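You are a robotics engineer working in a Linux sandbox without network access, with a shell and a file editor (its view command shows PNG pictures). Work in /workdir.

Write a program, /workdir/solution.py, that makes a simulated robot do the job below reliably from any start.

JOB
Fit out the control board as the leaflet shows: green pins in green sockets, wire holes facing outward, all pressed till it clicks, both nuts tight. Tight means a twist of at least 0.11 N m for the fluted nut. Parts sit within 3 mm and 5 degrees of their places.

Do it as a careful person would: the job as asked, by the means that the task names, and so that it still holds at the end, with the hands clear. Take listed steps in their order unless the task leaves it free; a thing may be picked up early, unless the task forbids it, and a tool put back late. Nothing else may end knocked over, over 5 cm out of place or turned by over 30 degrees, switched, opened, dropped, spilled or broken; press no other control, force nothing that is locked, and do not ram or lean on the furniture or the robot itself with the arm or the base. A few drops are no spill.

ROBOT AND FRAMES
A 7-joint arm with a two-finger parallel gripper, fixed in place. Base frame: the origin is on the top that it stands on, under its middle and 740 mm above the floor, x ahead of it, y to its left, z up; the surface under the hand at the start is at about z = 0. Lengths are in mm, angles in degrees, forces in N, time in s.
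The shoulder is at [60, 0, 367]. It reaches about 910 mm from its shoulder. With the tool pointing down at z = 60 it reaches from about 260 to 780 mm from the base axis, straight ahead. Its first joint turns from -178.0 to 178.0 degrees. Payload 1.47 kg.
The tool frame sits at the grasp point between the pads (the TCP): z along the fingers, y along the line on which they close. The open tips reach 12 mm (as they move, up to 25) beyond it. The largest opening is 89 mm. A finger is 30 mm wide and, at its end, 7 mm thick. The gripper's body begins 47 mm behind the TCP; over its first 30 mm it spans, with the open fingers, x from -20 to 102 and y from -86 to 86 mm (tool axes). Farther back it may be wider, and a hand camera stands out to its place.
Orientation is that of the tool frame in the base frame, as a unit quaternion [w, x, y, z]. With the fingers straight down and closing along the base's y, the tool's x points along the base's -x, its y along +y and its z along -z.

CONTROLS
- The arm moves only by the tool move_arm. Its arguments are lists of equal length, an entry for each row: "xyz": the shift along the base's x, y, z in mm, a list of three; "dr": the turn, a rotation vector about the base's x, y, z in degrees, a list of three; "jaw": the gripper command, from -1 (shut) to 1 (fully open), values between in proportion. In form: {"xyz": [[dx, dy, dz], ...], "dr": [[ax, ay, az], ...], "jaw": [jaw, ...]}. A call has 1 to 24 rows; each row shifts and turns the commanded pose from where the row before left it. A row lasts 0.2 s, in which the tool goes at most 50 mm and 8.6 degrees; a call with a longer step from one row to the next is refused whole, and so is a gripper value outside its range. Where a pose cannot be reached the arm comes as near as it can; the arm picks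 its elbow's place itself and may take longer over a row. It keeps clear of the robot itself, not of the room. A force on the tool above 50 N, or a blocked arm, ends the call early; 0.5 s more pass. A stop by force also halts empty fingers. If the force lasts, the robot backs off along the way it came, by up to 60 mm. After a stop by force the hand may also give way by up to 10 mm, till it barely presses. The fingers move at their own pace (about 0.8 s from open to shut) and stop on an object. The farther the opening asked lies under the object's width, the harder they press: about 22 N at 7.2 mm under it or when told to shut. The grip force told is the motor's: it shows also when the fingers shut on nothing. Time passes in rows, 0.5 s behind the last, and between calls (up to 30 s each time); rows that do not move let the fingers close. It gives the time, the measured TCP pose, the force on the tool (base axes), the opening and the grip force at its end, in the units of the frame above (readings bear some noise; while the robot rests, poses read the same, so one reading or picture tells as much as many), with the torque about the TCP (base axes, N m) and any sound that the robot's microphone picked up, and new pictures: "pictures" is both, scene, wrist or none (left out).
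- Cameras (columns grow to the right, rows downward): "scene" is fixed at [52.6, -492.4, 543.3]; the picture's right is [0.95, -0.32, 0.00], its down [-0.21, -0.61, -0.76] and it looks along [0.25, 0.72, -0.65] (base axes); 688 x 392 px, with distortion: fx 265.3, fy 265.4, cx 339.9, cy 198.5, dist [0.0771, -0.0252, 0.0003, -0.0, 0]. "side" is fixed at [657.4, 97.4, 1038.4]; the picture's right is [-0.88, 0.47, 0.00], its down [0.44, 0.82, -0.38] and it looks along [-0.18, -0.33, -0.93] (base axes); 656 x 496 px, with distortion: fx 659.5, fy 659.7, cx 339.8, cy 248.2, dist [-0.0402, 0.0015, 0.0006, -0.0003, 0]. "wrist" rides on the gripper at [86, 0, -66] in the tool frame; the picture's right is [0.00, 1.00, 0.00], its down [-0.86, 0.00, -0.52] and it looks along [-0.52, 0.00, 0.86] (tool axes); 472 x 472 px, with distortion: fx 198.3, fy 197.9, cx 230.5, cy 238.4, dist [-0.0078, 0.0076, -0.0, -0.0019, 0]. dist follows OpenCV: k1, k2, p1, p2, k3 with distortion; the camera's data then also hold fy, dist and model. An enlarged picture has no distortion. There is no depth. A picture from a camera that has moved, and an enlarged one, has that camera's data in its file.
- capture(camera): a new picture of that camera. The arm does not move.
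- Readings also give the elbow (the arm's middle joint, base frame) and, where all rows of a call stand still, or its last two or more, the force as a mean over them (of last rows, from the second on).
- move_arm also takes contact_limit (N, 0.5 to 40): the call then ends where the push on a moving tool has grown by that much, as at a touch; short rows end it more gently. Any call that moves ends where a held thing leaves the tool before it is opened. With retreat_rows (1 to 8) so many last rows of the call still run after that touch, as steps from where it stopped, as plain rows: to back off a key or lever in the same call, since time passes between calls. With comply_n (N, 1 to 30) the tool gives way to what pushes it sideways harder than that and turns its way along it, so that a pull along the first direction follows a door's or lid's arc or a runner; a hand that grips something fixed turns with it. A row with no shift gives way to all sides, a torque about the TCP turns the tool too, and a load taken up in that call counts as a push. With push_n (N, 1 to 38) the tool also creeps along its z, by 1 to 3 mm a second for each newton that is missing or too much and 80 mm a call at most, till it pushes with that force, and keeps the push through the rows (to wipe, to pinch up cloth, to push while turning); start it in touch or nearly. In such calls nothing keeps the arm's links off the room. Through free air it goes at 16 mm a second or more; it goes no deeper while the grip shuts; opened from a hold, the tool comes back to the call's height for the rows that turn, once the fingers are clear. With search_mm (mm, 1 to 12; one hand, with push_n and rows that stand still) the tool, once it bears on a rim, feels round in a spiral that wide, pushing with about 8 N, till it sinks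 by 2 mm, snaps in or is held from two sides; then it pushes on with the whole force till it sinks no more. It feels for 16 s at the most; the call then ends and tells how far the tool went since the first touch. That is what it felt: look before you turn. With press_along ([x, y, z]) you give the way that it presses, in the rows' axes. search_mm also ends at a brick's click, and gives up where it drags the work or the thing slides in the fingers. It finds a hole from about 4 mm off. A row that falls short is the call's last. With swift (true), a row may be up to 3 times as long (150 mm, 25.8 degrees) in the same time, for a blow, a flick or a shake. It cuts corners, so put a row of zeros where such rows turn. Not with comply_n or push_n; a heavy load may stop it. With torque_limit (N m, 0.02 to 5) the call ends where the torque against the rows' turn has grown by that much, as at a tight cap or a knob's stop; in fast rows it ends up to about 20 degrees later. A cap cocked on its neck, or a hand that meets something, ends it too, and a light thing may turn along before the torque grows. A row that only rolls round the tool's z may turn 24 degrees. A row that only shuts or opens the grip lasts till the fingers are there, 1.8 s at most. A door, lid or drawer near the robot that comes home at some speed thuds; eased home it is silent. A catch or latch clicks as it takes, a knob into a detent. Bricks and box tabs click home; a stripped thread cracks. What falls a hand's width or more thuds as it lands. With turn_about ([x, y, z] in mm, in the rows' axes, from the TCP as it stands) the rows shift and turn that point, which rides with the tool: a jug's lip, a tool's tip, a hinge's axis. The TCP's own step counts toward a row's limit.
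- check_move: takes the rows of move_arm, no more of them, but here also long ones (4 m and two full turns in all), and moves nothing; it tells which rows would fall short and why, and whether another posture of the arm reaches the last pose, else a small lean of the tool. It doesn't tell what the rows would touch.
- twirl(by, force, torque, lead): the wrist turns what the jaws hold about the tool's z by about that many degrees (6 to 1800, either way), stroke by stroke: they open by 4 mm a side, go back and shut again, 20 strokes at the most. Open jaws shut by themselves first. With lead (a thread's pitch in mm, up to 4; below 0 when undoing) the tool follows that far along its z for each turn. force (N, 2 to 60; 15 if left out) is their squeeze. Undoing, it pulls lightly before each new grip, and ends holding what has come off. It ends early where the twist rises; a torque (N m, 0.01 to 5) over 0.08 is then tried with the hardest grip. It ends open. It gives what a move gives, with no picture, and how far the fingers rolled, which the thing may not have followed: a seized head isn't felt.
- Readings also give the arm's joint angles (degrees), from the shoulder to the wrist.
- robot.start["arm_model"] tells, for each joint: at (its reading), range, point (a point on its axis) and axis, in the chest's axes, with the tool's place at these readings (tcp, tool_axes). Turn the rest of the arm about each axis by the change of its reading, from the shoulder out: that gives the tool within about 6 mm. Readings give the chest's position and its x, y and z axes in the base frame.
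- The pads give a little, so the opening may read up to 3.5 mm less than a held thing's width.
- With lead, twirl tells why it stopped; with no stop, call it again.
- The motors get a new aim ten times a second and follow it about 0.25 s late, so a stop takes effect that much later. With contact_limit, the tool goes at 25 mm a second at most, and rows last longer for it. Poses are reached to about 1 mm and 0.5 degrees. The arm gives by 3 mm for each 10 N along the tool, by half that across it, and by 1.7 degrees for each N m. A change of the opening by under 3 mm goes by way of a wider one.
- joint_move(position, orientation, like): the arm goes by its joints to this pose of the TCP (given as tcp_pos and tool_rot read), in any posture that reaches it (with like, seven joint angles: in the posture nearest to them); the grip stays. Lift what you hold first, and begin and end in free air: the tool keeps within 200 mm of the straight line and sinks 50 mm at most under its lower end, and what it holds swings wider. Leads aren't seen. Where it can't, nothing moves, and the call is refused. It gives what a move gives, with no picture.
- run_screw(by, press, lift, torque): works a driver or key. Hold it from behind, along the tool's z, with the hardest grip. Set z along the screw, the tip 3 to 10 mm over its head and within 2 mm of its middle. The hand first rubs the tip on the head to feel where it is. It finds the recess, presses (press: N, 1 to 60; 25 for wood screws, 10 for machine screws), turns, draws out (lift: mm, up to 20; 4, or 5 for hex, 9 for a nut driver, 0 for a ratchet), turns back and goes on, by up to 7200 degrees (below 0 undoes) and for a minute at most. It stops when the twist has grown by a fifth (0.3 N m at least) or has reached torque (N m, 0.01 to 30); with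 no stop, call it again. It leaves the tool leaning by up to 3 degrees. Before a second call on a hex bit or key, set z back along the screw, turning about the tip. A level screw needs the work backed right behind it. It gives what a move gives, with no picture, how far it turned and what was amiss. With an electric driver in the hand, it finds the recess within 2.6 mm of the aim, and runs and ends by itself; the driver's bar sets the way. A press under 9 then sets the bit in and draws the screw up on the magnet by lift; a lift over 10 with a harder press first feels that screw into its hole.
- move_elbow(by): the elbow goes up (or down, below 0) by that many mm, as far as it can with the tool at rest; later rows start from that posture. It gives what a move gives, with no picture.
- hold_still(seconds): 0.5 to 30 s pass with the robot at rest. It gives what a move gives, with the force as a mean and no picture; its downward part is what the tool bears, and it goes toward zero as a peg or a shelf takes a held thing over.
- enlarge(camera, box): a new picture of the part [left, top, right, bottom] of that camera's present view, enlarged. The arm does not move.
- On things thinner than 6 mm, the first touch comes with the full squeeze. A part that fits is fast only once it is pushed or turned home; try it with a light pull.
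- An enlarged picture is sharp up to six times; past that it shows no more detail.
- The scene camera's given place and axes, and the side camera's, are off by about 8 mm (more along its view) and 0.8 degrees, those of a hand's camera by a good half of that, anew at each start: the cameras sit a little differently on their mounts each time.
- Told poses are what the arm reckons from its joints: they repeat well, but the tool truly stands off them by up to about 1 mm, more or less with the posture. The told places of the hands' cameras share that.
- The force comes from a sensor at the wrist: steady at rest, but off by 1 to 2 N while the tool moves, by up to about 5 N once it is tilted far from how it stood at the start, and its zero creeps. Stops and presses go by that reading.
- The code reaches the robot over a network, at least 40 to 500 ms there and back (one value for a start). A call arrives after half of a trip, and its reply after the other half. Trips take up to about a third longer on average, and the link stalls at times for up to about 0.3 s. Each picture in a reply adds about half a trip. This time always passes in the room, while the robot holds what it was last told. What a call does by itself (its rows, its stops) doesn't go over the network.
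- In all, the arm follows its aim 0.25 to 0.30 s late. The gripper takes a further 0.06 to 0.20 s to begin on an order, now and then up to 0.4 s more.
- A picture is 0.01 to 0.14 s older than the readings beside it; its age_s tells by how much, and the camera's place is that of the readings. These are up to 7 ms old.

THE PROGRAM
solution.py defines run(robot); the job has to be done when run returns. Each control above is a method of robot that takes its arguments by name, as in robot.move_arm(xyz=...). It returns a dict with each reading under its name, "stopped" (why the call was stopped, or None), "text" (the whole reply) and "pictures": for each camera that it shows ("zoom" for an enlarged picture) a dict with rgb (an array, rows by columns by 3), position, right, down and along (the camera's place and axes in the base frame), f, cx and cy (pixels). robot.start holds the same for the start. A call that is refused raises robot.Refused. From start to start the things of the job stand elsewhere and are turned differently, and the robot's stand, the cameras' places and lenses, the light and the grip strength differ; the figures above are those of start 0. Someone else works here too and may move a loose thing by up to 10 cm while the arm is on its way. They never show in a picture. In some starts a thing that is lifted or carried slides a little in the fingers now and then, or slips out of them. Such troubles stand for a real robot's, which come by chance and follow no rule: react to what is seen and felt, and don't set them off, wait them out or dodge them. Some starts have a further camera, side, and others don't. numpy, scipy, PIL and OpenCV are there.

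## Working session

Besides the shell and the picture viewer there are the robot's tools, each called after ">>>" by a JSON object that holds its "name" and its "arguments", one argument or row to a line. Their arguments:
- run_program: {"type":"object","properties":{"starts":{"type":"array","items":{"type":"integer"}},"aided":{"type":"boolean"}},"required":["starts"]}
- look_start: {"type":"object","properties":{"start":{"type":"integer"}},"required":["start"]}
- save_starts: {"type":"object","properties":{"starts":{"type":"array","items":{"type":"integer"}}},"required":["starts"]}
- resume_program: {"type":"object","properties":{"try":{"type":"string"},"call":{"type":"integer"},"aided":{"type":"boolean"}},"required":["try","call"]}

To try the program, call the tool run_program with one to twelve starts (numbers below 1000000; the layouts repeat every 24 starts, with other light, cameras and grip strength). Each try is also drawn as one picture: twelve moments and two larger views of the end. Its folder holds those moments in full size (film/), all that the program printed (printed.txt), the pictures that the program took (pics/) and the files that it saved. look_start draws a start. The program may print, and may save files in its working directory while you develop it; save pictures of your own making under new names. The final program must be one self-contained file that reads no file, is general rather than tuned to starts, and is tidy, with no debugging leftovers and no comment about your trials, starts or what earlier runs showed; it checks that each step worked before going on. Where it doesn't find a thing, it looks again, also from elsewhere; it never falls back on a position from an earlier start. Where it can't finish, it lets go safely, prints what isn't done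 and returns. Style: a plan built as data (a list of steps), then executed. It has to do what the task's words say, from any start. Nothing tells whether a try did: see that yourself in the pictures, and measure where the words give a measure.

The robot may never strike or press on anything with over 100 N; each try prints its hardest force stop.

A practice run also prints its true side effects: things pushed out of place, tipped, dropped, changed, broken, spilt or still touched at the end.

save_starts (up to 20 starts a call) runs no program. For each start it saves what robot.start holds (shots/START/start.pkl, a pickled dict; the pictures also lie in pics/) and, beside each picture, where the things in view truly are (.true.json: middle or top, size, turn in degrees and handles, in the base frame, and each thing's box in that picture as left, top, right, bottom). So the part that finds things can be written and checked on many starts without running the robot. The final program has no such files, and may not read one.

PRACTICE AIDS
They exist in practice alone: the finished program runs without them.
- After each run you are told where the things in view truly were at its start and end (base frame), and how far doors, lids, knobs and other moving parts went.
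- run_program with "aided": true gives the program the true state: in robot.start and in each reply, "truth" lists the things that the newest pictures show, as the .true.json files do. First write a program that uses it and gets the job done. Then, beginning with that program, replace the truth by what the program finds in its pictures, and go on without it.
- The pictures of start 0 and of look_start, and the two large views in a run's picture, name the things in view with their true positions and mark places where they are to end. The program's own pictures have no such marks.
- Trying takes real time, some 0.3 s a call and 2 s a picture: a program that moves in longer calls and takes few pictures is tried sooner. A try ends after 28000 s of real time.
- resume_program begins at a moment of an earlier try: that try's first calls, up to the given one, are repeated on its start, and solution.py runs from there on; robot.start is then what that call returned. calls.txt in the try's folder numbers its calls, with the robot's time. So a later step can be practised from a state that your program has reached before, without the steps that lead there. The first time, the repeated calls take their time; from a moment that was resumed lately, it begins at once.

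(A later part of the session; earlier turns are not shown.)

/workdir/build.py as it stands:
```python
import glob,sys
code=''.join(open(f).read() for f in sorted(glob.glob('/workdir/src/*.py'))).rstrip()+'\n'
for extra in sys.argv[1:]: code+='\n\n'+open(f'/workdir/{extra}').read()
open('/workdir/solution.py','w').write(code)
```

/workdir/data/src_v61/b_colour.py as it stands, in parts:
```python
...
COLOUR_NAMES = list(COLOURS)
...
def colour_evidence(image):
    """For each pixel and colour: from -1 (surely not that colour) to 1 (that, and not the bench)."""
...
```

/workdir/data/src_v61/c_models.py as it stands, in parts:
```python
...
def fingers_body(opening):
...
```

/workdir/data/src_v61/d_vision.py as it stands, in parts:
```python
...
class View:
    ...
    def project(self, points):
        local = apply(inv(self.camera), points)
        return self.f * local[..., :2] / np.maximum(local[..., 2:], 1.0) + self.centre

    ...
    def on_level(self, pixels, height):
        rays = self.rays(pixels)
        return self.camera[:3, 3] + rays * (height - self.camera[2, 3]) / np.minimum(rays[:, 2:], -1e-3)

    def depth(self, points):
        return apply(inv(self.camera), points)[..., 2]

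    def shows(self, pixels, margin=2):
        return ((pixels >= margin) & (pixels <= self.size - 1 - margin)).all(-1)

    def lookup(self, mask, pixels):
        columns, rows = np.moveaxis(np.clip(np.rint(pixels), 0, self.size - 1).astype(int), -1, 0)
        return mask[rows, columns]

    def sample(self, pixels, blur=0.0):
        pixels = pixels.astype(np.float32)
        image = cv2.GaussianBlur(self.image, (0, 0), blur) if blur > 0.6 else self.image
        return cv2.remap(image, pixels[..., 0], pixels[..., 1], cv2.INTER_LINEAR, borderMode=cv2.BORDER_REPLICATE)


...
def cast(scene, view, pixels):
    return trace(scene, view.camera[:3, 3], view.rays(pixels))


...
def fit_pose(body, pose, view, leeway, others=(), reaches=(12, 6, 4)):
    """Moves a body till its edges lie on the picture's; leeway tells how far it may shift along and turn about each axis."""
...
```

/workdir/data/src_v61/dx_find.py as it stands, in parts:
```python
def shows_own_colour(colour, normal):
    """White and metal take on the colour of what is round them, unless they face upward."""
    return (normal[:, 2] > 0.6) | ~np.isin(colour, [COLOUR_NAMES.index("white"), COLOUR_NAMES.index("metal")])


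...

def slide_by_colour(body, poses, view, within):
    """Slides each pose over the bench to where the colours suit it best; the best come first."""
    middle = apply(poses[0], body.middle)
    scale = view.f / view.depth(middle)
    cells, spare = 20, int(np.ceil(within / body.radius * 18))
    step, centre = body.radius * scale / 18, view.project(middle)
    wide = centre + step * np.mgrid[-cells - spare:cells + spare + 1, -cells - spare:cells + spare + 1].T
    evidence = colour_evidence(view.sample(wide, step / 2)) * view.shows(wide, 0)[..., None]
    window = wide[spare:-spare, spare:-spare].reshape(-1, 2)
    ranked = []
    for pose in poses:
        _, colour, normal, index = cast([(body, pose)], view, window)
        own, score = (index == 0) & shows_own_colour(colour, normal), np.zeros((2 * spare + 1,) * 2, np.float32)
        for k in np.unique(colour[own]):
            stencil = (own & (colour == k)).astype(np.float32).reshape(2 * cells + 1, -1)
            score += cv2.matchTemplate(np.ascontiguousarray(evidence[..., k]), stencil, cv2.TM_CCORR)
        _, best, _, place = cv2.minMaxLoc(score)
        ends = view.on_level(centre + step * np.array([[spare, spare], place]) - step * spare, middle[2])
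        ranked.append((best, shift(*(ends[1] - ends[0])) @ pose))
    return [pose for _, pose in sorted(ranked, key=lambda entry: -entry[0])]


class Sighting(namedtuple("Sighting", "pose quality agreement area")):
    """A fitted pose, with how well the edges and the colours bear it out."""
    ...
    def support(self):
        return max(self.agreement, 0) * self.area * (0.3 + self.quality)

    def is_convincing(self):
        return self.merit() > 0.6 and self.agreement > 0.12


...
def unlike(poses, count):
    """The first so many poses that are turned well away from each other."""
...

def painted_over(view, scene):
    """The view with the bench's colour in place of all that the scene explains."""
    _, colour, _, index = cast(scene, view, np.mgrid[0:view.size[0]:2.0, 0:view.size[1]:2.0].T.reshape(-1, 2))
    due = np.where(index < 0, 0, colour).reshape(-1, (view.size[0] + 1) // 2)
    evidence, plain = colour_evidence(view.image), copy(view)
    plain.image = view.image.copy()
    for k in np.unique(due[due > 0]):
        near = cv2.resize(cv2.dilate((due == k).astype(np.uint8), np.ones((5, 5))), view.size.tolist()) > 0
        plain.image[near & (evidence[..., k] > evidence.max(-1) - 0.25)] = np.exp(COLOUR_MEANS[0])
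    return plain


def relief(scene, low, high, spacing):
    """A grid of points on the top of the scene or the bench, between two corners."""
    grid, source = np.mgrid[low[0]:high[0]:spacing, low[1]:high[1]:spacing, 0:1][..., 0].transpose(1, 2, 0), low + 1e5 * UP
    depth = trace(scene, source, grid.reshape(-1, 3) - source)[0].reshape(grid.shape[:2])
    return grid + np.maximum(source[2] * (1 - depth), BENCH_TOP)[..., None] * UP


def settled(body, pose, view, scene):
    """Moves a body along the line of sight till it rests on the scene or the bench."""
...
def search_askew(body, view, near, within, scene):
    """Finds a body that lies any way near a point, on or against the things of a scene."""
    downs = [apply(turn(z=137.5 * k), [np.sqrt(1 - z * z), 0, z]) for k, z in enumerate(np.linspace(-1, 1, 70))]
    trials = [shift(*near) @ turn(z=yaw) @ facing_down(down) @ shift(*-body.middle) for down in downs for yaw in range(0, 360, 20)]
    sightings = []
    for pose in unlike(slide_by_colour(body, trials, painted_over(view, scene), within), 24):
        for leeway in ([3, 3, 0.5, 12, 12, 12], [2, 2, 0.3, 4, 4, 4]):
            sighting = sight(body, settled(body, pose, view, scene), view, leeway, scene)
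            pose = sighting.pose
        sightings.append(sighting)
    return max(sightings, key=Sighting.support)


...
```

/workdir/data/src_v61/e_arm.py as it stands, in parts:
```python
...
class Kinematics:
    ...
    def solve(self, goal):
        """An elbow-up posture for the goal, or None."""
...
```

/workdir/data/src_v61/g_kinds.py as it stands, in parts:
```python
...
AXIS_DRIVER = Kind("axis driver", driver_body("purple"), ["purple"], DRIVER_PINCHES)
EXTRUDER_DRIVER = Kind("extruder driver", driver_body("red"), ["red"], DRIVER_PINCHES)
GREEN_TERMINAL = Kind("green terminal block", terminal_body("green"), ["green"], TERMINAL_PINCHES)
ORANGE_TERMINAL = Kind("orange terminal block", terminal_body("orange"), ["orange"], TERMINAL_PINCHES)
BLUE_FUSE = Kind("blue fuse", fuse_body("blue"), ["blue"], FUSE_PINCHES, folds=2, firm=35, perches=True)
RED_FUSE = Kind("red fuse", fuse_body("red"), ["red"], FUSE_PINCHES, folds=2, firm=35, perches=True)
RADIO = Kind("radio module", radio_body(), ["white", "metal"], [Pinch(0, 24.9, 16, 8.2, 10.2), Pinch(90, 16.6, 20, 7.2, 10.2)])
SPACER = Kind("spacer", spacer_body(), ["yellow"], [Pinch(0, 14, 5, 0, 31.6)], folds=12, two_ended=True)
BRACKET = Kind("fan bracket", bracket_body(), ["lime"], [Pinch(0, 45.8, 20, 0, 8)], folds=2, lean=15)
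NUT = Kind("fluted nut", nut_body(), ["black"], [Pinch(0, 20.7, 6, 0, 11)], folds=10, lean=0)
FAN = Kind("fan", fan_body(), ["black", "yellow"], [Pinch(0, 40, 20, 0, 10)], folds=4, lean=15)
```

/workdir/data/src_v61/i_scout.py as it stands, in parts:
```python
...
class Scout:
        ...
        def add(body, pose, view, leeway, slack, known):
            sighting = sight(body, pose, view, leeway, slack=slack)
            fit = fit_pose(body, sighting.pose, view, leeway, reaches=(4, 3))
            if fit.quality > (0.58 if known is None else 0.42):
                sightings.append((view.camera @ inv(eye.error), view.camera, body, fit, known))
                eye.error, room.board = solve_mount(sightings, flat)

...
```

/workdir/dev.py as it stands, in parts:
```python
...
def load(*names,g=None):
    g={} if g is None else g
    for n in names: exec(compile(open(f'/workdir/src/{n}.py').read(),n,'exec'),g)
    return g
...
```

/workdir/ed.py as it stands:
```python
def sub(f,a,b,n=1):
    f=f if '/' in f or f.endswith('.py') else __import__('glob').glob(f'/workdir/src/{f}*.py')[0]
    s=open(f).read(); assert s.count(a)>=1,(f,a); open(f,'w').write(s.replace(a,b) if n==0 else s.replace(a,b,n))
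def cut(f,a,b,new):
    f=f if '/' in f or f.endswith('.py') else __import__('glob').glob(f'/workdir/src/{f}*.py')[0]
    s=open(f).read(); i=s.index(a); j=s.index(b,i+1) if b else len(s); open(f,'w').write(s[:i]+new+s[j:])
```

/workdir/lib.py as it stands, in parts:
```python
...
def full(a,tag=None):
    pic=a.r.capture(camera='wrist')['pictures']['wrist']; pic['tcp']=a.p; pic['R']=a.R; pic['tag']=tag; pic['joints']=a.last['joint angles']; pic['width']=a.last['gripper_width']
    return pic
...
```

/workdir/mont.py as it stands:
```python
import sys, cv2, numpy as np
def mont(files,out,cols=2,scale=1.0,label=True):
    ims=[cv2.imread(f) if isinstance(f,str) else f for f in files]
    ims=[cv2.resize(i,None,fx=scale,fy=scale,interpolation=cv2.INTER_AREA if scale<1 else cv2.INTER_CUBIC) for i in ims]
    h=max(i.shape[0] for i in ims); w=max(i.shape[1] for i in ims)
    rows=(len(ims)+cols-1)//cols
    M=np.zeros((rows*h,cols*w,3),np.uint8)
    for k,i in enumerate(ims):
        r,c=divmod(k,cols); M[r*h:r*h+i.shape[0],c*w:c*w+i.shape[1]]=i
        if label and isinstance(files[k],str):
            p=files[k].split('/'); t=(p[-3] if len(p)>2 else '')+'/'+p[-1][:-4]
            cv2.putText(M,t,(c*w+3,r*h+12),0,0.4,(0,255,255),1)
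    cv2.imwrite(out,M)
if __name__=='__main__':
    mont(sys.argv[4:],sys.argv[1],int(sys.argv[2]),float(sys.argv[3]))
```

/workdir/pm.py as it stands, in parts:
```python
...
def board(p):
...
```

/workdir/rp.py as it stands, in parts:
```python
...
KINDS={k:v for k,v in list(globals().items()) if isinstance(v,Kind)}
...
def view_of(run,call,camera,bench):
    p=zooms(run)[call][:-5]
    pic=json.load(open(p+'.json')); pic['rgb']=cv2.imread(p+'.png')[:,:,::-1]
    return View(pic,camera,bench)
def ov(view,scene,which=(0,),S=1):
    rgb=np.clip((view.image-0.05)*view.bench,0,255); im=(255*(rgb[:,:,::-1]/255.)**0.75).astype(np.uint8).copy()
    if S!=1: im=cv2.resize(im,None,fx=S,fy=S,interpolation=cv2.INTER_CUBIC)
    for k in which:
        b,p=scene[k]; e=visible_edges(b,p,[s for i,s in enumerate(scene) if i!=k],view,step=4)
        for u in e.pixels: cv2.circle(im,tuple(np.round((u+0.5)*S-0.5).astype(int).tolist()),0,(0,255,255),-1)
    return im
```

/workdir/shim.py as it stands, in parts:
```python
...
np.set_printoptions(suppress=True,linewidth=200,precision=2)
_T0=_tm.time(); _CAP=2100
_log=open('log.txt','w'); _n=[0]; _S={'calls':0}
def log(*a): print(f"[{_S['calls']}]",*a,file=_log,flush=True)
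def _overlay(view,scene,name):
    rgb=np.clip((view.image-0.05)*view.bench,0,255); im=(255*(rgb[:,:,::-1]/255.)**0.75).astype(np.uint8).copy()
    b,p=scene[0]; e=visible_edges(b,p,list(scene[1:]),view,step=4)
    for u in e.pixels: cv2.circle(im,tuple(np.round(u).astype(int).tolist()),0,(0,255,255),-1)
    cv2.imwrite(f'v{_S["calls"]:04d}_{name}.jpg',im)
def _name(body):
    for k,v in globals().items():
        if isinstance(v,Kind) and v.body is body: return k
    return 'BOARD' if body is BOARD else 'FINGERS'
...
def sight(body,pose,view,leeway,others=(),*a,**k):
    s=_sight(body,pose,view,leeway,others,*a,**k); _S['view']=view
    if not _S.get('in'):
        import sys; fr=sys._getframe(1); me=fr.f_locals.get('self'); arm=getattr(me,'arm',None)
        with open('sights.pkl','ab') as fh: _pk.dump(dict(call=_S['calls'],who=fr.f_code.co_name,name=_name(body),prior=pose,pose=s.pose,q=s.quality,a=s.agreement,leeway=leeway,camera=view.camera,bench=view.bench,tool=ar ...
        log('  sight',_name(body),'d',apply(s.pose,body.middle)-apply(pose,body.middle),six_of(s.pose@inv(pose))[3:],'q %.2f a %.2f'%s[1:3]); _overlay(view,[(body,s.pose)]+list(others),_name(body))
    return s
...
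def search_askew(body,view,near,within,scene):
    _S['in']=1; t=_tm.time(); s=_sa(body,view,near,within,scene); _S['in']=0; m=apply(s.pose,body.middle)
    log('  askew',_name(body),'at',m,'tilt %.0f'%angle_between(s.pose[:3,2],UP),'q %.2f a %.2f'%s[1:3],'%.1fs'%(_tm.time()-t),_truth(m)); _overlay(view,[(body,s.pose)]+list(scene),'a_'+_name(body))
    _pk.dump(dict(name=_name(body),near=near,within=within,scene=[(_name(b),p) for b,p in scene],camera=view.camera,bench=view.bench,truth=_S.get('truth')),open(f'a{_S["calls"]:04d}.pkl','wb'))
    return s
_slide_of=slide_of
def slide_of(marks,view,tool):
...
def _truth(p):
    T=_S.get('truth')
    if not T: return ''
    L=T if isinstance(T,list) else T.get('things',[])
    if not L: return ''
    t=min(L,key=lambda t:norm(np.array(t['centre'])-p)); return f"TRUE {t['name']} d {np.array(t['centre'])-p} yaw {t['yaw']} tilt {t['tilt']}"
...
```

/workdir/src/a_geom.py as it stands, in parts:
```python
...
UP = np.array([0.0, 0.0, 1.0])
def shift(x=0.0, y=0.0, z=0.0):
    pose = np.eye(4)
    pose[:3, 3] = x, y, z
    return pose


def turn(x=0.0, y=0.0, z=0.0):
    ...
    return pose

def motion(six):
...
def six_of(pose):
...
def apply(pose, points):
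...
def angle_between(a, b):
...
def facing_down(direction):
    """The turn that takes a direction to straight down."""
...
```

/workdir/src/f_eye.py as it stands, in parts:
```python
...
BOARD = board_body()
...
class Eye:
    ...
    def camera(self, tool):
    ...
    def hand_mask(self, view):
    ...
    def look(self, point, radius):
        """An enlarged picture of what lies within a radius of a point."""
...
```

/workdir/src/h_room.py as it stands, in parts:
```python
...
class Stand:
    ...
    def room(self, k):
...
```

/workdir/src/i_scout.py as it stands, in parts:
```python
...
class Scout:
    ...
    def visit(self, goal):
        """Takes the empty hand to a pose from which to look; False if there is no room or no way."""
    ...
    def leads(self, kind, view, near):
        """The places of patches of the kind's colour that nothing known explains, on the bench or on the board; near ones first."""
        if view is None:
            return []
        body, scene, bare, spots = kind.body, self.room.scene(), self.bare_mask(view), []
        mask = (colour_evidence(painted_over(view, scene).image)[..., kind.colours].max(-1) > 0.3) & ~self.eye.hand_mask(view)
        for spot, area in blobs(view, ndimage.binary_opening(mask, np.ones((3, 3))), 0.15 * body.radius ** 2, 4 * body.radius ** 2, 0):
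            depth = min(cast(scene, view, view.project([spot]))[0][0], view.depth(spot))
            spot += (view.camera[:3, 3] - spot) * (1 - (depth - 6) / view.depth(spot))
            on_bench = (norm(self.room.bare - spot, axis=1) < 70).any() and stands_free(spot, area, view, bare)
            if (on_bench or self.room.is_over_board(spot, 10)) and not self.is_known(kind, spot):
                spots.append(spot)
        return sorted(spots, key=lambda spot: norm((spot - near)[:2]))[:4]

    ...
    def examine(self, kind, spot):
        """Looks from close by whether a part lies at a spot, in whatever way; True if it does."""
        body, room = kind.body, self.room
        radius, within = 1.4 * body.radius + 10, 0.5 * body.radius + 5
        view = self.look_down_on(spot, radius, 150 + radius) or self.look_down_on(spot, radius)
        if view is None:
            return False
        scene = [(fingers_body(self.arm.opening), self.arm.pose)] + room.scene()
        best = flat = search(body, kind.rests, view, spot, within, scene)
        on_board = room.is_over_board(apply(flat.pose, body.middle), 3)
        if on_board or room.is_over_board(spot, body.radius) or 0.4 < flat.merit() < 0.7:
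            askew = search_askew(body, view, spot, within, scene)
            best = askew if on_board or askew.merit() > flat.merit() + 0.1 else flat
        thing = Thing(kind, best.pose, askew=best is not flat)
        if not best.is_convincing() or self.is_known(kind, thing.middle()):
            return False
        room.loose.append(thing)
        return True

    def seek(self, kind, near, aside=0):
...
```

View /workdir/tmp/m.png

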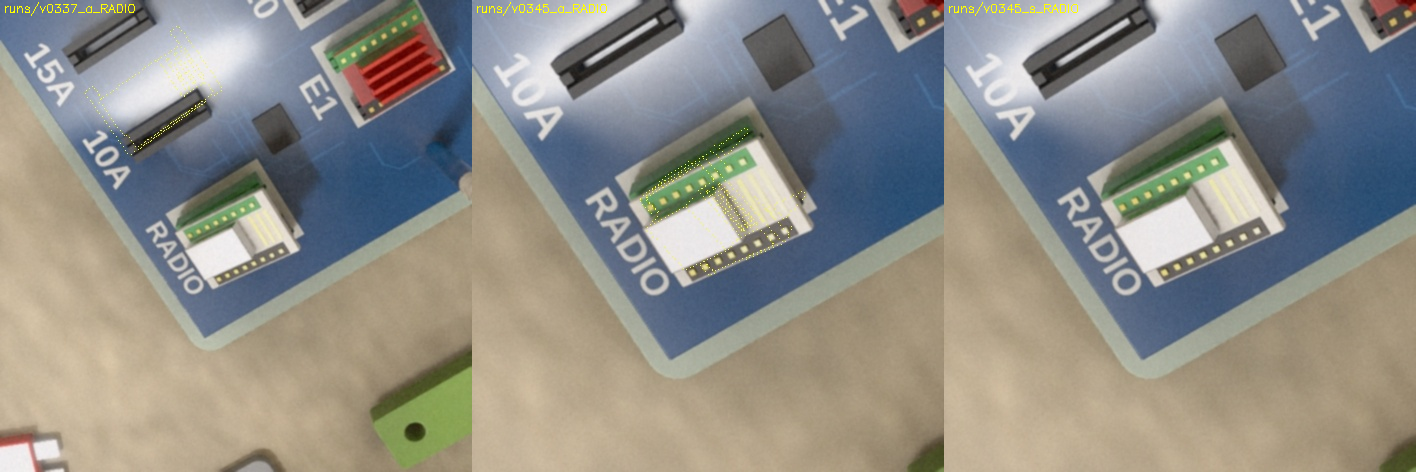

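```bash
cd /workdir && ls runs/*/a[0-9]*.pkl | cut -d/ -f2 | uniq -c; cat > t_ask.py <<'EOF'
"""collects askew-search cases whose true part is within range -> data/ask.pkl"""
from rp import *
NAMES=dict(AXIS_DRIVER='axis driver',EXTRUDER_DRIVER='extruder driver',GREEN_TERMINAL='terminal block',ORANGE_TERMINAL='terminal block',BLUE_FUSE='flat fuse',RED_FUSE='flat fuse',RADIO='radio module',SPACER='tall spacer',BRACKET='fan bracket',NUT='fluted nut',FAN='fan')
out=[]
for f in sorted(glob.glob('runs/*/a[0-9]*.pkl')):
    run=f.split('/')[1]; call=int(os.path.basename(f)[1:5]); D=pickle.load(open(f,'rb')); T=D['truth']
    if not T: continue
    L=T if isinstance(T,list) else T['things']
    known=[apply(p,KINDS[n].body.middle) for n,p in D['scene'] if n in KINDS]
    c=[t for t in L if t['name']==NAMES[D['name']] and all(norm(np.array(t['centre'])-k)>5 for k in known)]
    if not c: t=None
    else: t=min(c,key=lambda t:norm(np.array(t['centre'])-D['near']))
    hit=t is not None and norm((np.array(t['centre'])-D['near'])[:2])<D['within']
    D.update(run=run,call=call,true=t if hit else None); del D['truth']; out.append(D)
    if hit: print(run,call,D['name'],'within %.0f'%D['within'],t['centre'],t['tilt'])
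pickle.dump(out,open('data/ask.pkl','wb')); print(len(out))
EOF
python3 t_ask.py
```

```text
     14 024_start0
      4 024_start3
     28 024_start4
    612 025_start0
      1 025_start3
    610 025_start4
      1 026_start0
     15 026_start4
      2 028_start3
     10 029_start26
      6 029_start28
     47 030_start29
     81 031_start28
024_start0 62 AXIS_DRIVER within 13 [476.0, -268.0, 30.0] 107
024_start0 85 AXIS_DRIVER within 13 [473.0, -274.0, 28.0] 105
024_start0 107 AXIS_DRIVER within 13 [473.0, -277.0, 28.0] 90
024_start0 202 EXTRUDER_DRIVER within 13 [506.0, -290.0, 22.0] 114
024_start0 226 EXTRUDER_DRIVER within 13 [501.0, -290.0, 22.0] 119
024_start0 250 EXTRUDER_DRIVER within 13 [499.0, -293.0, 21.0] 149
024_start0 275 EXTRUDER_DRIVER within 13 [495.0, -289.0, 21.0] 151
024_start0 298 EXTRUDER_DRIVER within 13 [495.0, -289.0, 21.0] 155
024_start0 322 EXTRUDER_DRIVER within 13 [496.0, -289.0, 20.0] 153
024_start0 346 EXTRUDER_DRIVER within 13 [496.0, -289.0, 20.0] 155
024_start0 369 EXTRUDER_DRIVER within 13 [496.0, -289.0, 21.0] 165
024_start0 399 EXTRUDER_DRIVER within 13 [488.0, -288.0, 22.0] 171
024_start3 142 BLUE_FUSE within 12 [291.0, -139.0, 5.0] 92
024_start3 170 BLUE_FUSE within 12 [291.0, -139.0, 5.0] 92
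024_start3 198 BLUE_FUSE within 12 [292.0, -137.0, 5.0] 90
024_start3 266 BLUE_FUSE within 12 [388.0, -114.0, 3.0] 90
024_start4 64 AXIS_DRIVER within 13 [472.0, -247.0, 29.0] 101
024_start4 69 AXIS_DRIVER within 13 [472.0, -247.0, 29.0] 101
024_start4 83 AXIS_DRIVER within 13 [472.0, -247.0, 29.0] 101
024_start4 89 AXIS_DRIVER within 13 [472.0, -247.0, 29.0] 101
024_start4 113 AXIS_DRIVER within 13 [471.0, -264.0, 29.0] 101
024_start4 137 AXIS_DRIVER within 13 [471.0, -265.0, 29.0] 100
024_start4 161 AXIS_DRIVER within 13 [472.0, -269.0, 29.0] 85
024_start4 166 AXIS_DRIVER within 13 [472.0, -269.0, 29.0] 85
024_start4 190 AXIS_DRIVER within 13 [471.0, -283.0, 25.0] 85
024_start4 213 AXIS_DRIVER within 13 [470.0, -283.0, 25.0] 89
024_start4 237 AXIS_DRIVER within 13 [471.0, -285.0, 25.0] 97
024_start4 261 AXIS_DRIVER within 13 [483.0, -283.0, 21.0] 59
024_start4 499 ORANGE_TERMINAL within 12 [535.0, -237.0, 22.0] 90
024_start4 629 RED_FUSE within 12 [421.0, -268.0, 24.0] 64
024_start4 652 RED_FUSE within 12 [424.0, -273.0, 22.0] 69
024_start4 676 RED_FUSE within 12 [424.0, -274.0, 21.0] 54
024_start4 700 RED_FUSE within 12 [424.0, -280.0, 18.0] 90
024_start4 724 RED_FUSE within 12 [428.0, -286.0, 14.0] 68
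024_start4 748 RED_FUSE within 12 [432.0, -286.0, 13.0] 63
024_start4 761 RED_FUSE within 12 [432.0, -286.0, 13.0] 63
024_start4 785 RED_FUSE within 12 [432.0, -286.0, 13.0] 64
024_start4 809 RED_FUSE within 12 [433.0, -286.0, 13.0] 64
025_start0 66 AXIS_DRIVER within 13 [454.0, -288.0, 24.0] 109
025_start0 155 EXTRUDER_DRIVER within 13 [524.0, -293.0, 26.0] 20
025_start0 243 GREEN_TERMINAL within 12 [470.0, -227.0, 22.0] 90
025_start3 144 BLUE_FUSE within 12 [282.0, -133.0, 5.0] 89
025_start4 64 AXIS_DRIVER within 13 [469.0, -219.0, 27.0] 122
025_start4 159 EXTRUDER_DRIVER within 13 [519.0, -286.0, 17.0] 180
025_start4 183 EXTRUDER_DRIVER within 13 [515.0, -285.0, 17.0] 180
025_start4 206 EXTRUDER_DRIVER within 13 [514.0, -285.0, 17.0] 180
025_start4 230 EXTRUDER_DRIVER within 13 [514.0, -285.0, 17.0] 180
025_start4 254 EXTRUDER_DRIVER within 13 [514.0, -285.0, 17.0] 180
025_start4 278 EXTRUDER_DRIVER within 13 [514.0, -285.0, 17.0] 180
025_start4 302 EXTRUDER_DRIVER within 13 [514.0, -285.0, 17.0] 180
025_start4 326 EXTRUDER_DRIVER within 13 [514.0, -285.0, 17.0] 180
025_start4 350 EXTRUDER_DRIVER within 13 [514.0, -285.0, 17.0] 180
025_start4 374 EXTRUDER_DRIVER within 13 [514.0, -285.0, 17.0] 180
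025_start4 401 EXTRUDER_DRIVER within 13 [508.0, -287.0, 18.0] 168
025_start4 425 EXTRUDER_DRIVER within 13 [507.0, -286.0, 17.0] 180
025_start4 470 EXTRUDER_DRIVER within 13 [510.0, -286.0, 17.0] 180
025_start4 766 ORANGE_TERMINAL within 12 [481.0, -218.0, 25.0] 90
025_start4 916 RED_FUSE within 12 [434.0, -261.0, 25.0] 56
025_start4 921 RED_FUSE within 12 [434.0, -261.0, 25.0] 56
025_start4 1115 RADIO within 13 [594.0, -239.0, 11.0] 67
025_start4 1251 RADIO within 13 [594.0, -239.0, 11.0] 67
025_start4 1377 RADIO within 13 [594.0, -239.0, 11.0] 67
025_start4 1509 RADIO within 13 [594.0, -239.0, 11.0] 67
025_start4 1517 RADIO within 13 [594.0, -239.0, 11.0] 67
025_start4 1645 RADIO within 13 [594.0, -239.0, 11.0] 67
025_start4 1771 RADIO within 13 [594.0, -239.0, 11.0] 67
025_start4 1779 RADIO within 13 [594.0, -239.0, 11.0] 67
025_start4 1898 RADIO within 13 [594.0, -239.0, 11.0] 67
025_start4 2024 RADIO within 13 [594.0, -239.0, 11.0] 67
025_start4 2153 RADIO within 13 [594.0, -239.0, 11.0] 67
025_start4 2161 RADIO within 13 [594.0, -239.0, 11.0] 67
025_start4 2282 RADIO within 13 [594.0, -239.0, 11.0] 67
025_start4 2413 RADIO within 13 [594.0, -239.0, 11.0] 67
025_start4 2546 RADIO within 13 [594.0, -239.0, 11.0] 67
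025_start4 2680 RADIO within 13 [594.0, -239.0, 11.0] 67
025_start4 2811 RADIO within 13 [594.0, -239.0, 11.0] 67
025_start4 2820 RADIO within 13 [594.0, -239.0, 11.0] 67
025_start4 2942 RADIO within 13 [594.0, -239.0, 11.0] 67
025_start4 2951 RADIO within 13 [594.0, -239.0, 11.0] 67
025_start4 3100 RADIO within 13 [594.0, -239.0, 11.0] 67
025_start4 3229 RADIO within 13 [594.0, -239.0, 11.0] 67
025_start4 3357 RADIO within 13 [594.0, -239.0, 11.0] 67
028_start3 576 BLUE_FUSE within 12 [289.0, -141.0, 5.0] 91
029_start26 667 RED_FUSE within 12 [221.0, 374.0, 21.0] 57
029_start26 714 RED_FUSE within 12 [219.0, 374.0, 21.0] 57
029_start26 731 RED_FUSE within 12 [219.0, 374.0, 21.0] 57
029_start26 784 RED_FUSE within 12 [281.0, 415.0, 26.0] 71
029_start26 896 RED_FUSE within 12 [279.0, 420.0, 25.0] 90
029_start26 918 RED_FUSE within 12 [281.0, 419.0, 25.0] 90
029_start26 1073 RED_FUSE within 12 [216.0, 374.0, 21.0] 57
029_start26 1111 RED_FUSE within 12 [217.0, 372.0, 21.0] 56
029_start26 1293 RED_FUSE within 12 [215.0, 372.0, 21.0] 56
029_start28 599 BLUE_FUSE within 12 [447.0, -204.0, 19.0] 74
029_start28 741 BLUE_FUSE within 12 [447.0, -204.0, 19.0] 75
029_start28 1005 BLUE_FUSE within 12 [447.0, -204.0, 19.0] 75
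030_start29 586 RED_FUSE within 12 [541.0, -196.0, 42.0] 90
030_start29 806 RADIO within 13 [395.0, -194.0, 33.0] 33
030_start29 902 RADIO within 13 [395.0, -194.0, 33.0] 33
030_start29 1105 RADIO within 13 [395.0, -194.0, 33.0] 33
031_start28 180 RADIO within 35 [443.0, -288.0, 14.0] 92
031_start28 188 RADIO within 13 [443.0, -288.0, 14.0] 92
031_start28 337 RADIO within 35 [380.0, -203.0, 28.0] 19
031_start28 345 RADIO within 13 [380.0, -203.0, 28.0] 19
031_start28 472 RADIO within 35 [380.0, -203.0, 28.0] 19
031_start28 677 RADIO within 35 [380.0, -203.0, 28.0] 19
031_start28 852 RADIO within 35 [380.0, -203.0, 28.0] 19
1431
```

```bash
cd /workdir && cat > t_ask2.py <<'EOF'
from rp import *
import sys,time
from multiprocessing import Pool
if os.path.exists('tmp/new.py') and sys.argv[1]=='new': exec(open('tmp/new.py').read())
C=[c for c in pickle.load(open('data/ask.pkl','rb'))]
pos=[];seen=set()
for c in C:
    if c['true']:
        key=(c['run'],c['name'],tuple(np.round(np.array(c['true']['centre'])/6)),round(c['within']),tuple(np.round(c['camera'][:3,3]/15)) if c['name']=='RADIO' else 0)
        if key not in seen: seen.add(key); pos.append(c)
neg=[c for c in C if not c['true'] and c['run'][:3] in('030','031')][::8]
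def scene_of(c):
    return [(KINDS[n].body if n in KINDS else BOARD if n=='BOARD' else fingers_body(88.9),p) for n,p in c['scene']]
def one(c):
    view=view_of(c['run'],c['call'],c['camera'],c['bench']); body=KINDS[c['name']].body; scene=scene_of(c); t=time.time()
    s=search_askew(body,view,c['near'],c['within'],scene); t=time.time()-t
    p=apply(s.pose,body.points); m=(p.min(0)+p.max(0))/2; m=apply(s.pose,body.middle); tilt=angle_between(s.pose[:3,2],UP)
    cv2.imwrite(f"tmp/ask/{c['run']}_{c['call']}.jpg",ov(view,[(body,s.pose)]+scene))
    if not c['true']: return 'NEG',s.is_convincing(),f"{c['run']} {c['call']} q {s.quality:.2f} a {s.agreement:.2f}"
    d=np.array(c['true']['centre'])-m; ok=norm(d)<4.5 and abs(tilt-c['true']['tilt'])<14 and s.is_convincing()
    return c['name'],ok,f"{c['run']} {c['call']} w{c['within']:.0f} d {d} tilt {tilt:.0f}/{c['true']['tilt']} q {s.quality:.2f} a {s.agreement:.2f} {t:.0f}s"
if __name__=='__main__':
    os.makedirs('tmp/ask',exist_ok=True)
    cases=[c for c in pos+(neg if 'neg' in sys.argv else []) if 'radio' not in sys.argv or c['name']=='RADIO']
    R=Pool(2).map(one,cases,1)
    for r in R:
        if r[1]==(r[0]=='NEG') or 'all' in sys.argv: print(*r)
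    print(sum(r[1] for r in R if r[0]!='NEG'),'of',sum(r[0]!='NEG' for r in R),'false',sum(r[1] for r in R if r[0]=='NEG'))
EOF
export OMP_NUM_THREADS=1 OPENBLAS_NUM_THREADS=1; time python3 t_ask2.py old
```

```text
EXTRUDER_DRIVER False 024_start0 399 w13 d [ 1.69  0.53 -4.51] tilt 175/171 q 0.55 a 0.65 13s
AXIS_DRIVER False 024_start4 64 w13 d [ 0.58  2.04 -0.64] tilt 101/101 q 0.40 a 0.38 15s
AXIS_DRIVER False 024_start4 161 w13 d [ 2.97 -1.04 -1.34] tilt 69/85 q 0.41 a 0.54 13s
RED_FUSE False 025_start4 916 w12 d [-0.86 -3.29 -5.65] tilt 52/56 q 0.65 a 0.90 5s
RADIO False 025_start4 1517 w13 d [-1.52 -0.5  -0.12] tilt 63/67 q 0.49 a 0.28 8s
RED_FUSE False 029_start26 714 w12 d [ 1.16 -3.57 -5.77] tilt 23/57 q 0.62 a 0.86 5s
BLUE_FUSE False 029_start28 599 w12 d [-1.33 -1.39 -3.47] tilt 55/74 q 0.73 a 0.92 5s
RADIO False 030_start29 806 w13 d [-2.41 -7.64 -3.77] tilt 66/33 q 0.30 a 0.07 12s
RADIO False 031_start28 180 w35 d [-13.45 -44.43 -38.3 ] tilt 47/92 q 0.08 a 0.32 9s
RADIO False 031_start28 188 w13 d [-2.81 -1.19 -5.93] tilt 78/92 q 0.50 a 0.47 13s
RADIO False 031_start28 337 w35 d [-39.24   2.63  -3.08] tilt 14/19 q 0.16 a 0.36 8s
RADIO False 031_start28 345 w13 d [-3.58  1.66 -8.88] tilt 52/19 q 0.33 a 0.31 12s
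RADIO False 031_start28 677 w35 d [-59.04  -6.82   0.74] tilt 41/19 q 0.13 a 0.42 8s
RADIO False 031_start28 852 w35 d [-31.19  23.98   0.67] tilt 43/19 q 0.05 a 0.39 8s
37 of 51 false 0
real	3m55.408s
user	7m32.381s
sys	0m3.939s
```

```bash
cd /workdir && cat > tmp/new.py <<'EOF'
def explained(view, scene):
    """For each pixel, from -1 to 1: how well the scene accounts for it. Glare counts as part of the smooth patch that it lies in."""
    _, colour, _, index = cast(scene, view, np.mgrid[0:view.size[0]:2.0, 0:view.size[1]:2.0].T.reshape(-1, 2))
    due = np.where(index < 0, 0, colour).reshape(-1, (view.size[0] + 1) // 2)
    evidence, level = colour_evidence(view.image), np.full(view.size[::-1], -1, np.float32)
    for k in np.unique(due):
        near = cv2.resize(cv2.dilate((due == k).astype(np.uint8), np.ones((5, 5))), view.size.tolist()) > 0
        level[near] = np.maximum(level, evidence[..., k])[near]
    logs = np.log(view.image)
    detail = cv2.GaussianBlur(logs, (0, 0), 1.2) - cv2.GaussianBlur(logs, (0, 0), 4)
    smooth = norm(np.gradient(detail, axis=(0, 1)), axis=0).max(-1) < 0.02
    patches, count = ndimage.label(ndimage.binary_opening(smooth, np.ones((3, 3))))
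    blue = ndimage.mean(np.minimum(level, evidence[..., COLOUR_NAMES.index("pcb")]) > 0.3, patches, np.arange(count + 1)) > 0.15
    return np.where(blue[patches] & (patches > 0), np.maximum(level, 0.8), level)
EOF
cat > tmp/a.py <<'EOF'
import sys; sys.path.insert(0,'/workdir')
from rp import *
exec(open('tmp/new.py').read())
C={(c['run'],c['call']):c for c in pickle.load(open('data/ask.pkl','rb'))}
ims=[]
for k in [('031_start28',337),('031_start28',180),('030_start29',806),('024_start4',64)]:
    c=C[k]; view=view_of(c['run'],c['call'],c['camera'],c['bench'])
    scene=[(KINDS[n].body if n in KINDS else BOARD if n=='BOARD' else fingers_body(88.9),p) for n,p in c['scene']]
    L=explained(view,scene); E=colour_evidence(view.image)
    g=np.clip(E.max(-1)-L,0,2)*127
    ims.append(np.vstack([ov(view,scene,()),cv2.cvtColor(g.astype(np.uint8),cv2.COLOR_GRAY2BGR)]))
cv2.imwrite('tmp/m.png',np.hstack(ims))
EOF
python3 tmp/a.py
```

```text
(no output)
```

View /workdir/tmp/m.png

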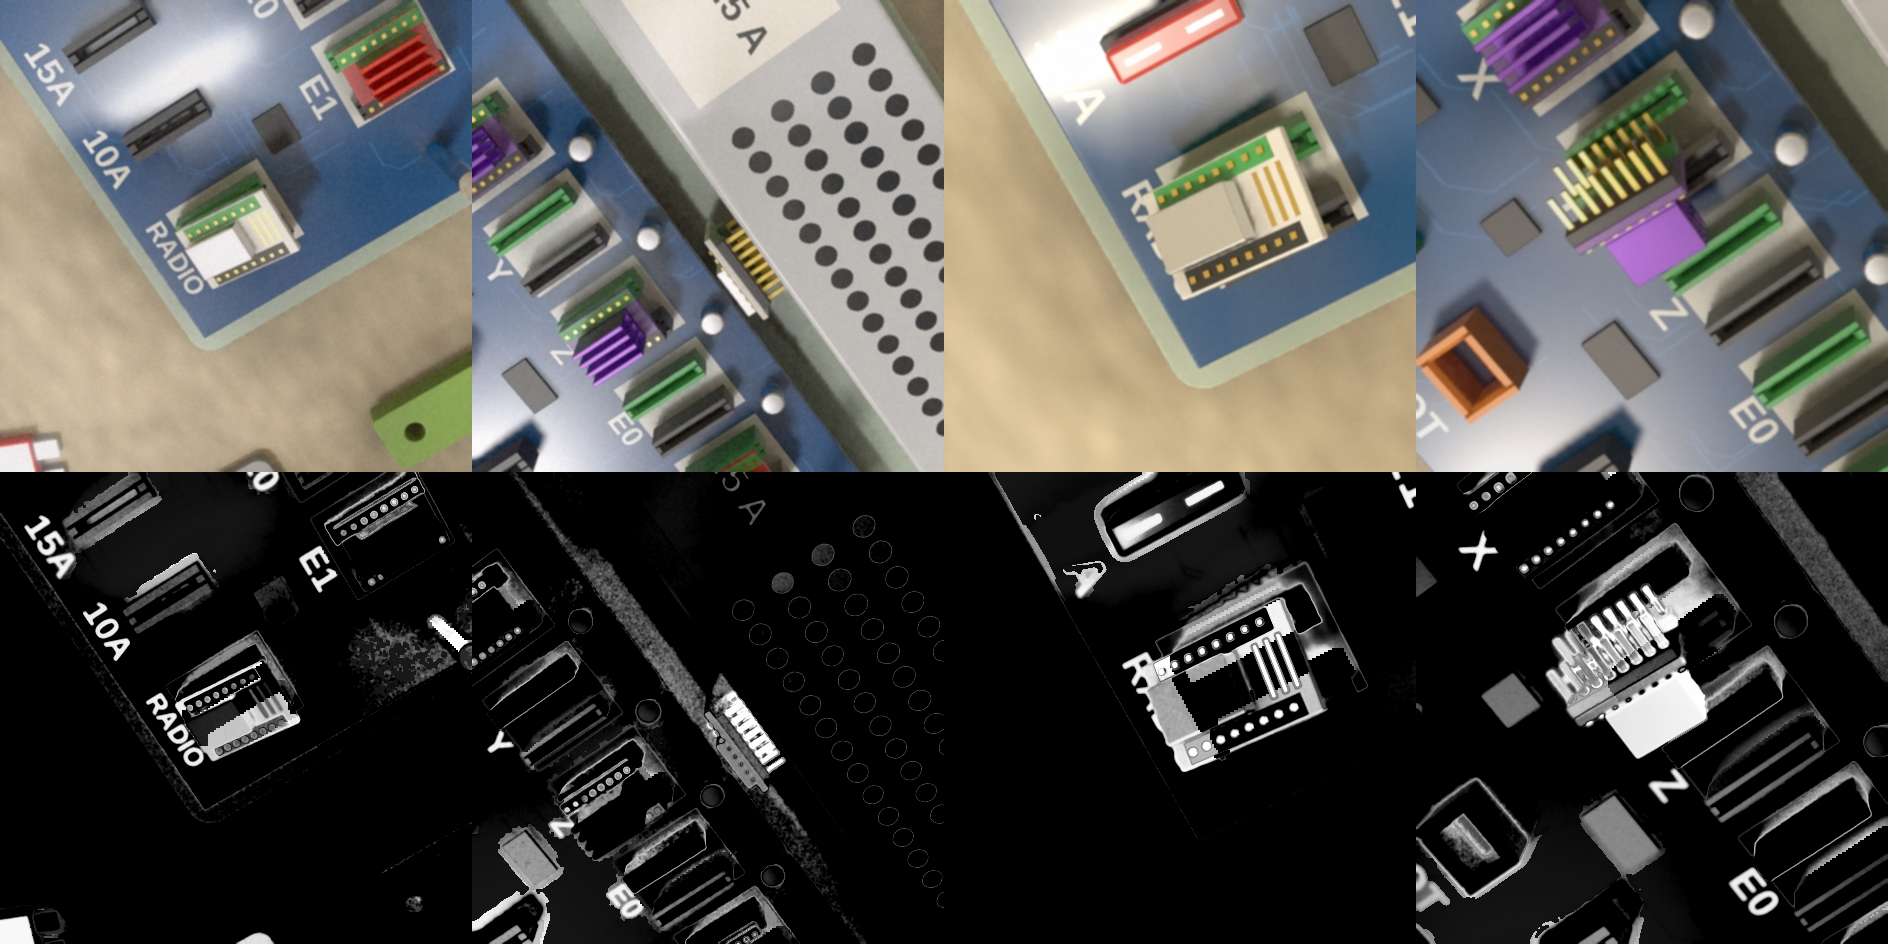

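```bash
cd /workdir && cat >> tmp/new.py <<'EOF'


def slide_by_colour(body, poses, view, within, level=None):
    middle = apply(poses[0], body.middle)
    scale = view.f / view.depth(middle)
    cells, spare = 20, int(np.ceil(within / body.radius * 18))
    step, centre = body.radius * scale / 18, view.project(middle)
    wide = centre + step * np.mgrid[-cells - spare:cells + spare + 1, -cells - spare:cells + spare + 1].T
    evidence = colour_evidence(view.sample(wide, step / 2))
    if level is not None:
        evidence -= W * view.lookup(cv2.GaussianBlur(level, (0, 0), step / 2), wide)[..., None]
    evidence *= view.shows(wide, 0)[..., None]
    window = wide[spare:-spare, spare:-spare].reshape(-1, 2)
    ranked = []
    for pose in poses:
        _, colour, normal, index = cast([(body, pose)], view, window)
        own, score = (index == 0) & shows_own_colour(colour, normal), np.zeros((2 * spare + 1,) * 2, np.float32)
        for k in np.unique(colour[own]):
            stencil = (own & (colour == k)).astype(np.float32).reshape(2 * cells + 1, -1)
            score += cv2.matchTemplate(np.ascontiguousarray(evidence[..., k]), stencil, cv2.TM_CCORR)
        _, best, _, place = cv2.minMaxLoc(score)
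        ends = view.on_level(centre + step * np.array([[spare, spare], place]) - step * spare, middle[2])
        ranked.append((best, shift(*(ends[1] - ends[0])) @ pose))
    return [pose for _, pose in sorted(ranked, key=lambda entry: -entry[0])]

W=float(os.environ.get('WW',1))
def search_askew(body, view, near, within, scene):
    downs = [apply(turn(z=137.5 * k), [np.sqrt(1 - z * z), 0, z]) for k, z in enumerate(np.linspace(-1, 1, 70))]
    trials = [shift(*near) @ turn(z=yaw) @ facing_down(down) @ shift(*-body.middle) for down in downs for yaw in range(0, 360, 20)]
    sightings = []
    for pose in unlike(slide_by_colour(body, trials, view, within, explained(view, scene)), 24):
        for leeway in ([3, 3, 0.5, 12, 12, 12], [2, 2, 0.3, 4, 4, 4]):
            sighting = sight(body, settled(body, pose, view, scene), view, leeway, scene)
            pose = sighting.pose
        sightings.append(sighting)
    best = sorted(sightings, key=lambda s: -s.support() * s.quality)[:4]
    free = [sight(body, s.pose, view, [3, 3, 4, 6, 6, 6], scene) for s in best]
    return max(best + [f for f, s in zip(free, best) if f.quality > s.quality + 0.06], key=lambda s: s.support() * s.quality)
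EOF
export OMP_NUM_THREADS=1 OPENBLAS_NUM_THREADS=1; time python3 t_ask2.py new neg
```

```text
EXTRUDER_DRIVER False 024_start0 399 w13 d [ 1.69  0.53 -4.51] tilt 175/171 q 0.55 a 0.65 14s
AXIS_DRIVER False 024_start4 261 w13 d [ -1.39   1.27 -11.13] tilt 60/59 q 0.56 a 0.65 13s
RED_FUSE False 024_start4 700 w12 d [ 0.46 -0.97 -1.19] tilt 76/90 q 0.81 a 0.91 5s
RED_FUSE False 025_start4 916 w12 d [-0.86 -3.29 -5.65] tilt 52/56 q 0.65 a 0.90 6s
RED_FUSE False 029_start26 667 w12 d [ 1.41 -6.33 -6.24] tilt 38/57 q 0.71 a 0.77 5s
RED_FUSE False 029_start26 714 w12 d [ 1.86 -4.83 -3.39] tilt 31/57 q 0.66 a 0.75 5s
BLUE_FUSE False 029_start28 599 w12 d [-1.15 -1.45 -3.03] tilt 50/74 q 0.76 a 0.94 5s
RADIO False 031_start28 180 w35 d [-1.37 -1.51 -4.78] tilt 77/92 q 0.45 a 0.45 8s
RADIO False 031_start28 188 w13 d [-2.81 -1.19 -5.93] tilt 78/92 q 0.50 a 0.47 13s
RADIO False 031_start28 337 w35 d [-1.79  0.09 -4.66] tilt 6/19 q 0.54 a 0.44 8s
RADIO False 031_start28 852 w35 d [-1.82  0.12 -4.68] tilt 6/19 q 0.64 a 0.43 8s
NEG True 030_start29 941 q 0.83 a 0.40
NEG True 030_start29 1040 q 0.84 a 0.38
40 of 51 false 2
real	5m32.809s
user	10m46.642s
sys	0m4.839s
```

```bash
cd /workdir && cat > tmp/e.py <<'EOF'
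import sys; sys.path.insert(0,'/workdir')
from ed import *
sub('dx_find','''def slide_by_colour(body, poses, view, within):
    """Slides each pose over the bench to where the colours suit it best; the best come first."""''','''def slide_by_colour(body, poses, view, within, level=None):
    """Slides each pose over the bench to where the colours suit it best, against a level for each pixel; the best come first."""''')
sub('dx_find','''    evidence = colour_evidence(view.sample(wide, step / 2)) * view.shows(wide, 0)[..., None]
''','''    level = 0 if level is None else view.lookup(cv2.GaussianBlur(level, (0, 0), step / 2), wide)[..., None]
    evidence = (colour_evidence(view.sample(wide, step / 2)) - level) * view.shows(wide, 0)[..., None]
''')
cut('dx_find','def painted_over','def relief','''def explained(view, scene):
    """For each pixel, from -1 to 1: how well the scene accounts for it. Glare counts with the smooth patch of board round it."""
    _, colour, _, index = cast(scene, view, np.mgrid[0:view.size[0]:2.0, 0:view.size[1]:2.0].T.reshape(-1, 2))
    due = np.where(index < 0, 0, colour).reshape(-1, (view.size[0] + 1) // 2)
    evidence, level = colour_evidence(view.image), np.full(view.size[::-1], -1, np.float32)
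    for k in np.unique(due):
        near = cv2.resize(cv2.dilate((due == k).astype(np.uint8), np.ones((5, 5))), view.size.tolist()) > 0
        level[near] = np.maximum(level, evidence[..., k])[near]
    detail = np.subtract(*[cv2.GaussianBlur(np.log(view.image), (0, 0), blur) for blur in (1.2, 4)])
    smooth = norm(np.gradient(detail, axis=(0, 1)), axis=0).max(-1) < 0.02
    patches = ndimage.label(ndimage.binary_opening(smooth, np.ones((3, 3))))[0]
    blue = np.minimum(level, evidence[..., COLOUR_NAMES.index("pcb")]) > 0.3
    on_board = np.bincount(patches.ravel(), blue.ravel()) > 0.15 * np.bincount(patches.ravel())
    return np.where(on_board[patches] & (patches > 0), np.maximum(level, 0.8), level)


''')
cut('dx_find','    for pose in unlike(slide_by_colour(body, trials, painted_over','Marks = ','''    for pose in unlike(slide_by_colour(body, trials, view, within, explained(view, scene)), 24):
        for leeway in ([3, 3, 0.5, 12, 12, 12], [2, 2, 0.3, 4, 4, 4]):
            sighting = sight(body, settled(body, pose, view, scene), view, leeway, scene)
            pose = sighting.pose
        sightings.append(sighting)
    for rested in sorted(sightings, key=Sighting.sharp_support)[-4:]:
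        free = sight(body, rested.pose, view, [3, 3, 4, 6, 6, 6], scene)
        if free.quality > rested.quality + 0.06:
            sightings.append(free)
    return max(sightings, key=Sighting.sharp_support)


def triangulated(body, pose, first, second, scene):
    """Moves a body along the first view's line of sight to where the second shows it, and fits it to both."""
    ray = first.camera[:3, 3] - apply(pose, body.middle)
    rivals = [sight(body, shift(*step * ray / norm(ray)) @ pose, second, [0.7, 0.7, 0.7, 3, 3, 3], scene, 1.5) for step in range(-14, 7, 2)]
    best = max(rivals, key=Sighting.merit)
    if not best.is_convincing():
        return pose
    for _ in range(3):
        frame, pose = shift(*apply(best.pose, body.middle)), best.pose
        fits = [fit_pose(body, pose, view, [2, 2, 2, 4, 4, 4], scene, (6, 4)) for view in (first, second)]
        pulls = [fit.information @ six_of(inv(frame) @ fit.pose @ inv(pose) @ frame) for fit in fits]
        change = np.linalg.solve(sum(fit.information for fit in fits) + 0.05 * np.eye(6), sum(pulls))
        best = best._replace(pose=frame @ motion(change) @ inv(frame) @ pose)
    return best.pose


''')
sub('dx_find','''    def is_convincing(self):''','''    def sharp_support(self):
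        return self.support() * self.quality

    def is_convincing(self):''')
sub('i_scout','''        mask = (colour_evidence(painted_over(view, scene).image)[..., kind.colours].max(-1) > 0.3) & ~self.eye.hand_mask(view)
''','''        evidence = colour_evidence(view.image)[..., kind.colours].max(-1)
        mask = (evidence > 0.3 + np.maximum(explained(view, scene), 0)) & ~self.eye.hand_mask(view)
''')
sub('i_scout','''        room.loose.append(thing)
        return True
''','''        for aside in (80, -80) if thing.askew else ():
            if self.visit(shift(*aside * room.board[:3, 0]) @ self.arm.pose):
                thing.pose = triangulated(body, thing.pose, view, self.eye.look(thing.middle(), radius), room.scene())
                break
        room.loose.append(thing)
        return True
''')
sub('/workdir/shim.py',"_slide_of=slide_of","""_tri=triangulated
def triangulated(body,pose,first,second,scene):
    _S['in']=1; p=_tri(body,pose,first,second,scene); _S['in']=0; m=apply(p,body.middle)
    log('  triangulated',_name(body),'moved',m-apply(pose,body.middle),'tilt %.0f'%angle_between(p[:3,2],UP),_truth(m)); _overlay(second,[(body,p)]+list(scene),'t_'+_name(body))
    return p
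_slide_of=slide_of""")
EOF
python3 tmp/e.py; grep -n "painted_over\|copy" src/*.py; cat > steps.txt <<'EOF'
{None:([],[]),
 -56:(list(range(11)),[(1,'hover'),(4,'low'),(6,'hover'),(8,'low'),(10,'low'),(10,'hover')]),
 161:([0,2,4,7,10,11,12,13,14,15,16],[(10,'hover'),(11,'hover'),(12,'low'),(13,'low'),(14,'hover'),(15,'low'),(16,'hover')])}
EOF
sed -i 's/_CAP=2100/_CAP=1800/' shim.py; python3 build.py shim.py t_steps.py t_x.py
```

```text
src/a_geom.py:8:from copy import copy
src/d_vision.py:12:        view = copy(self)
```

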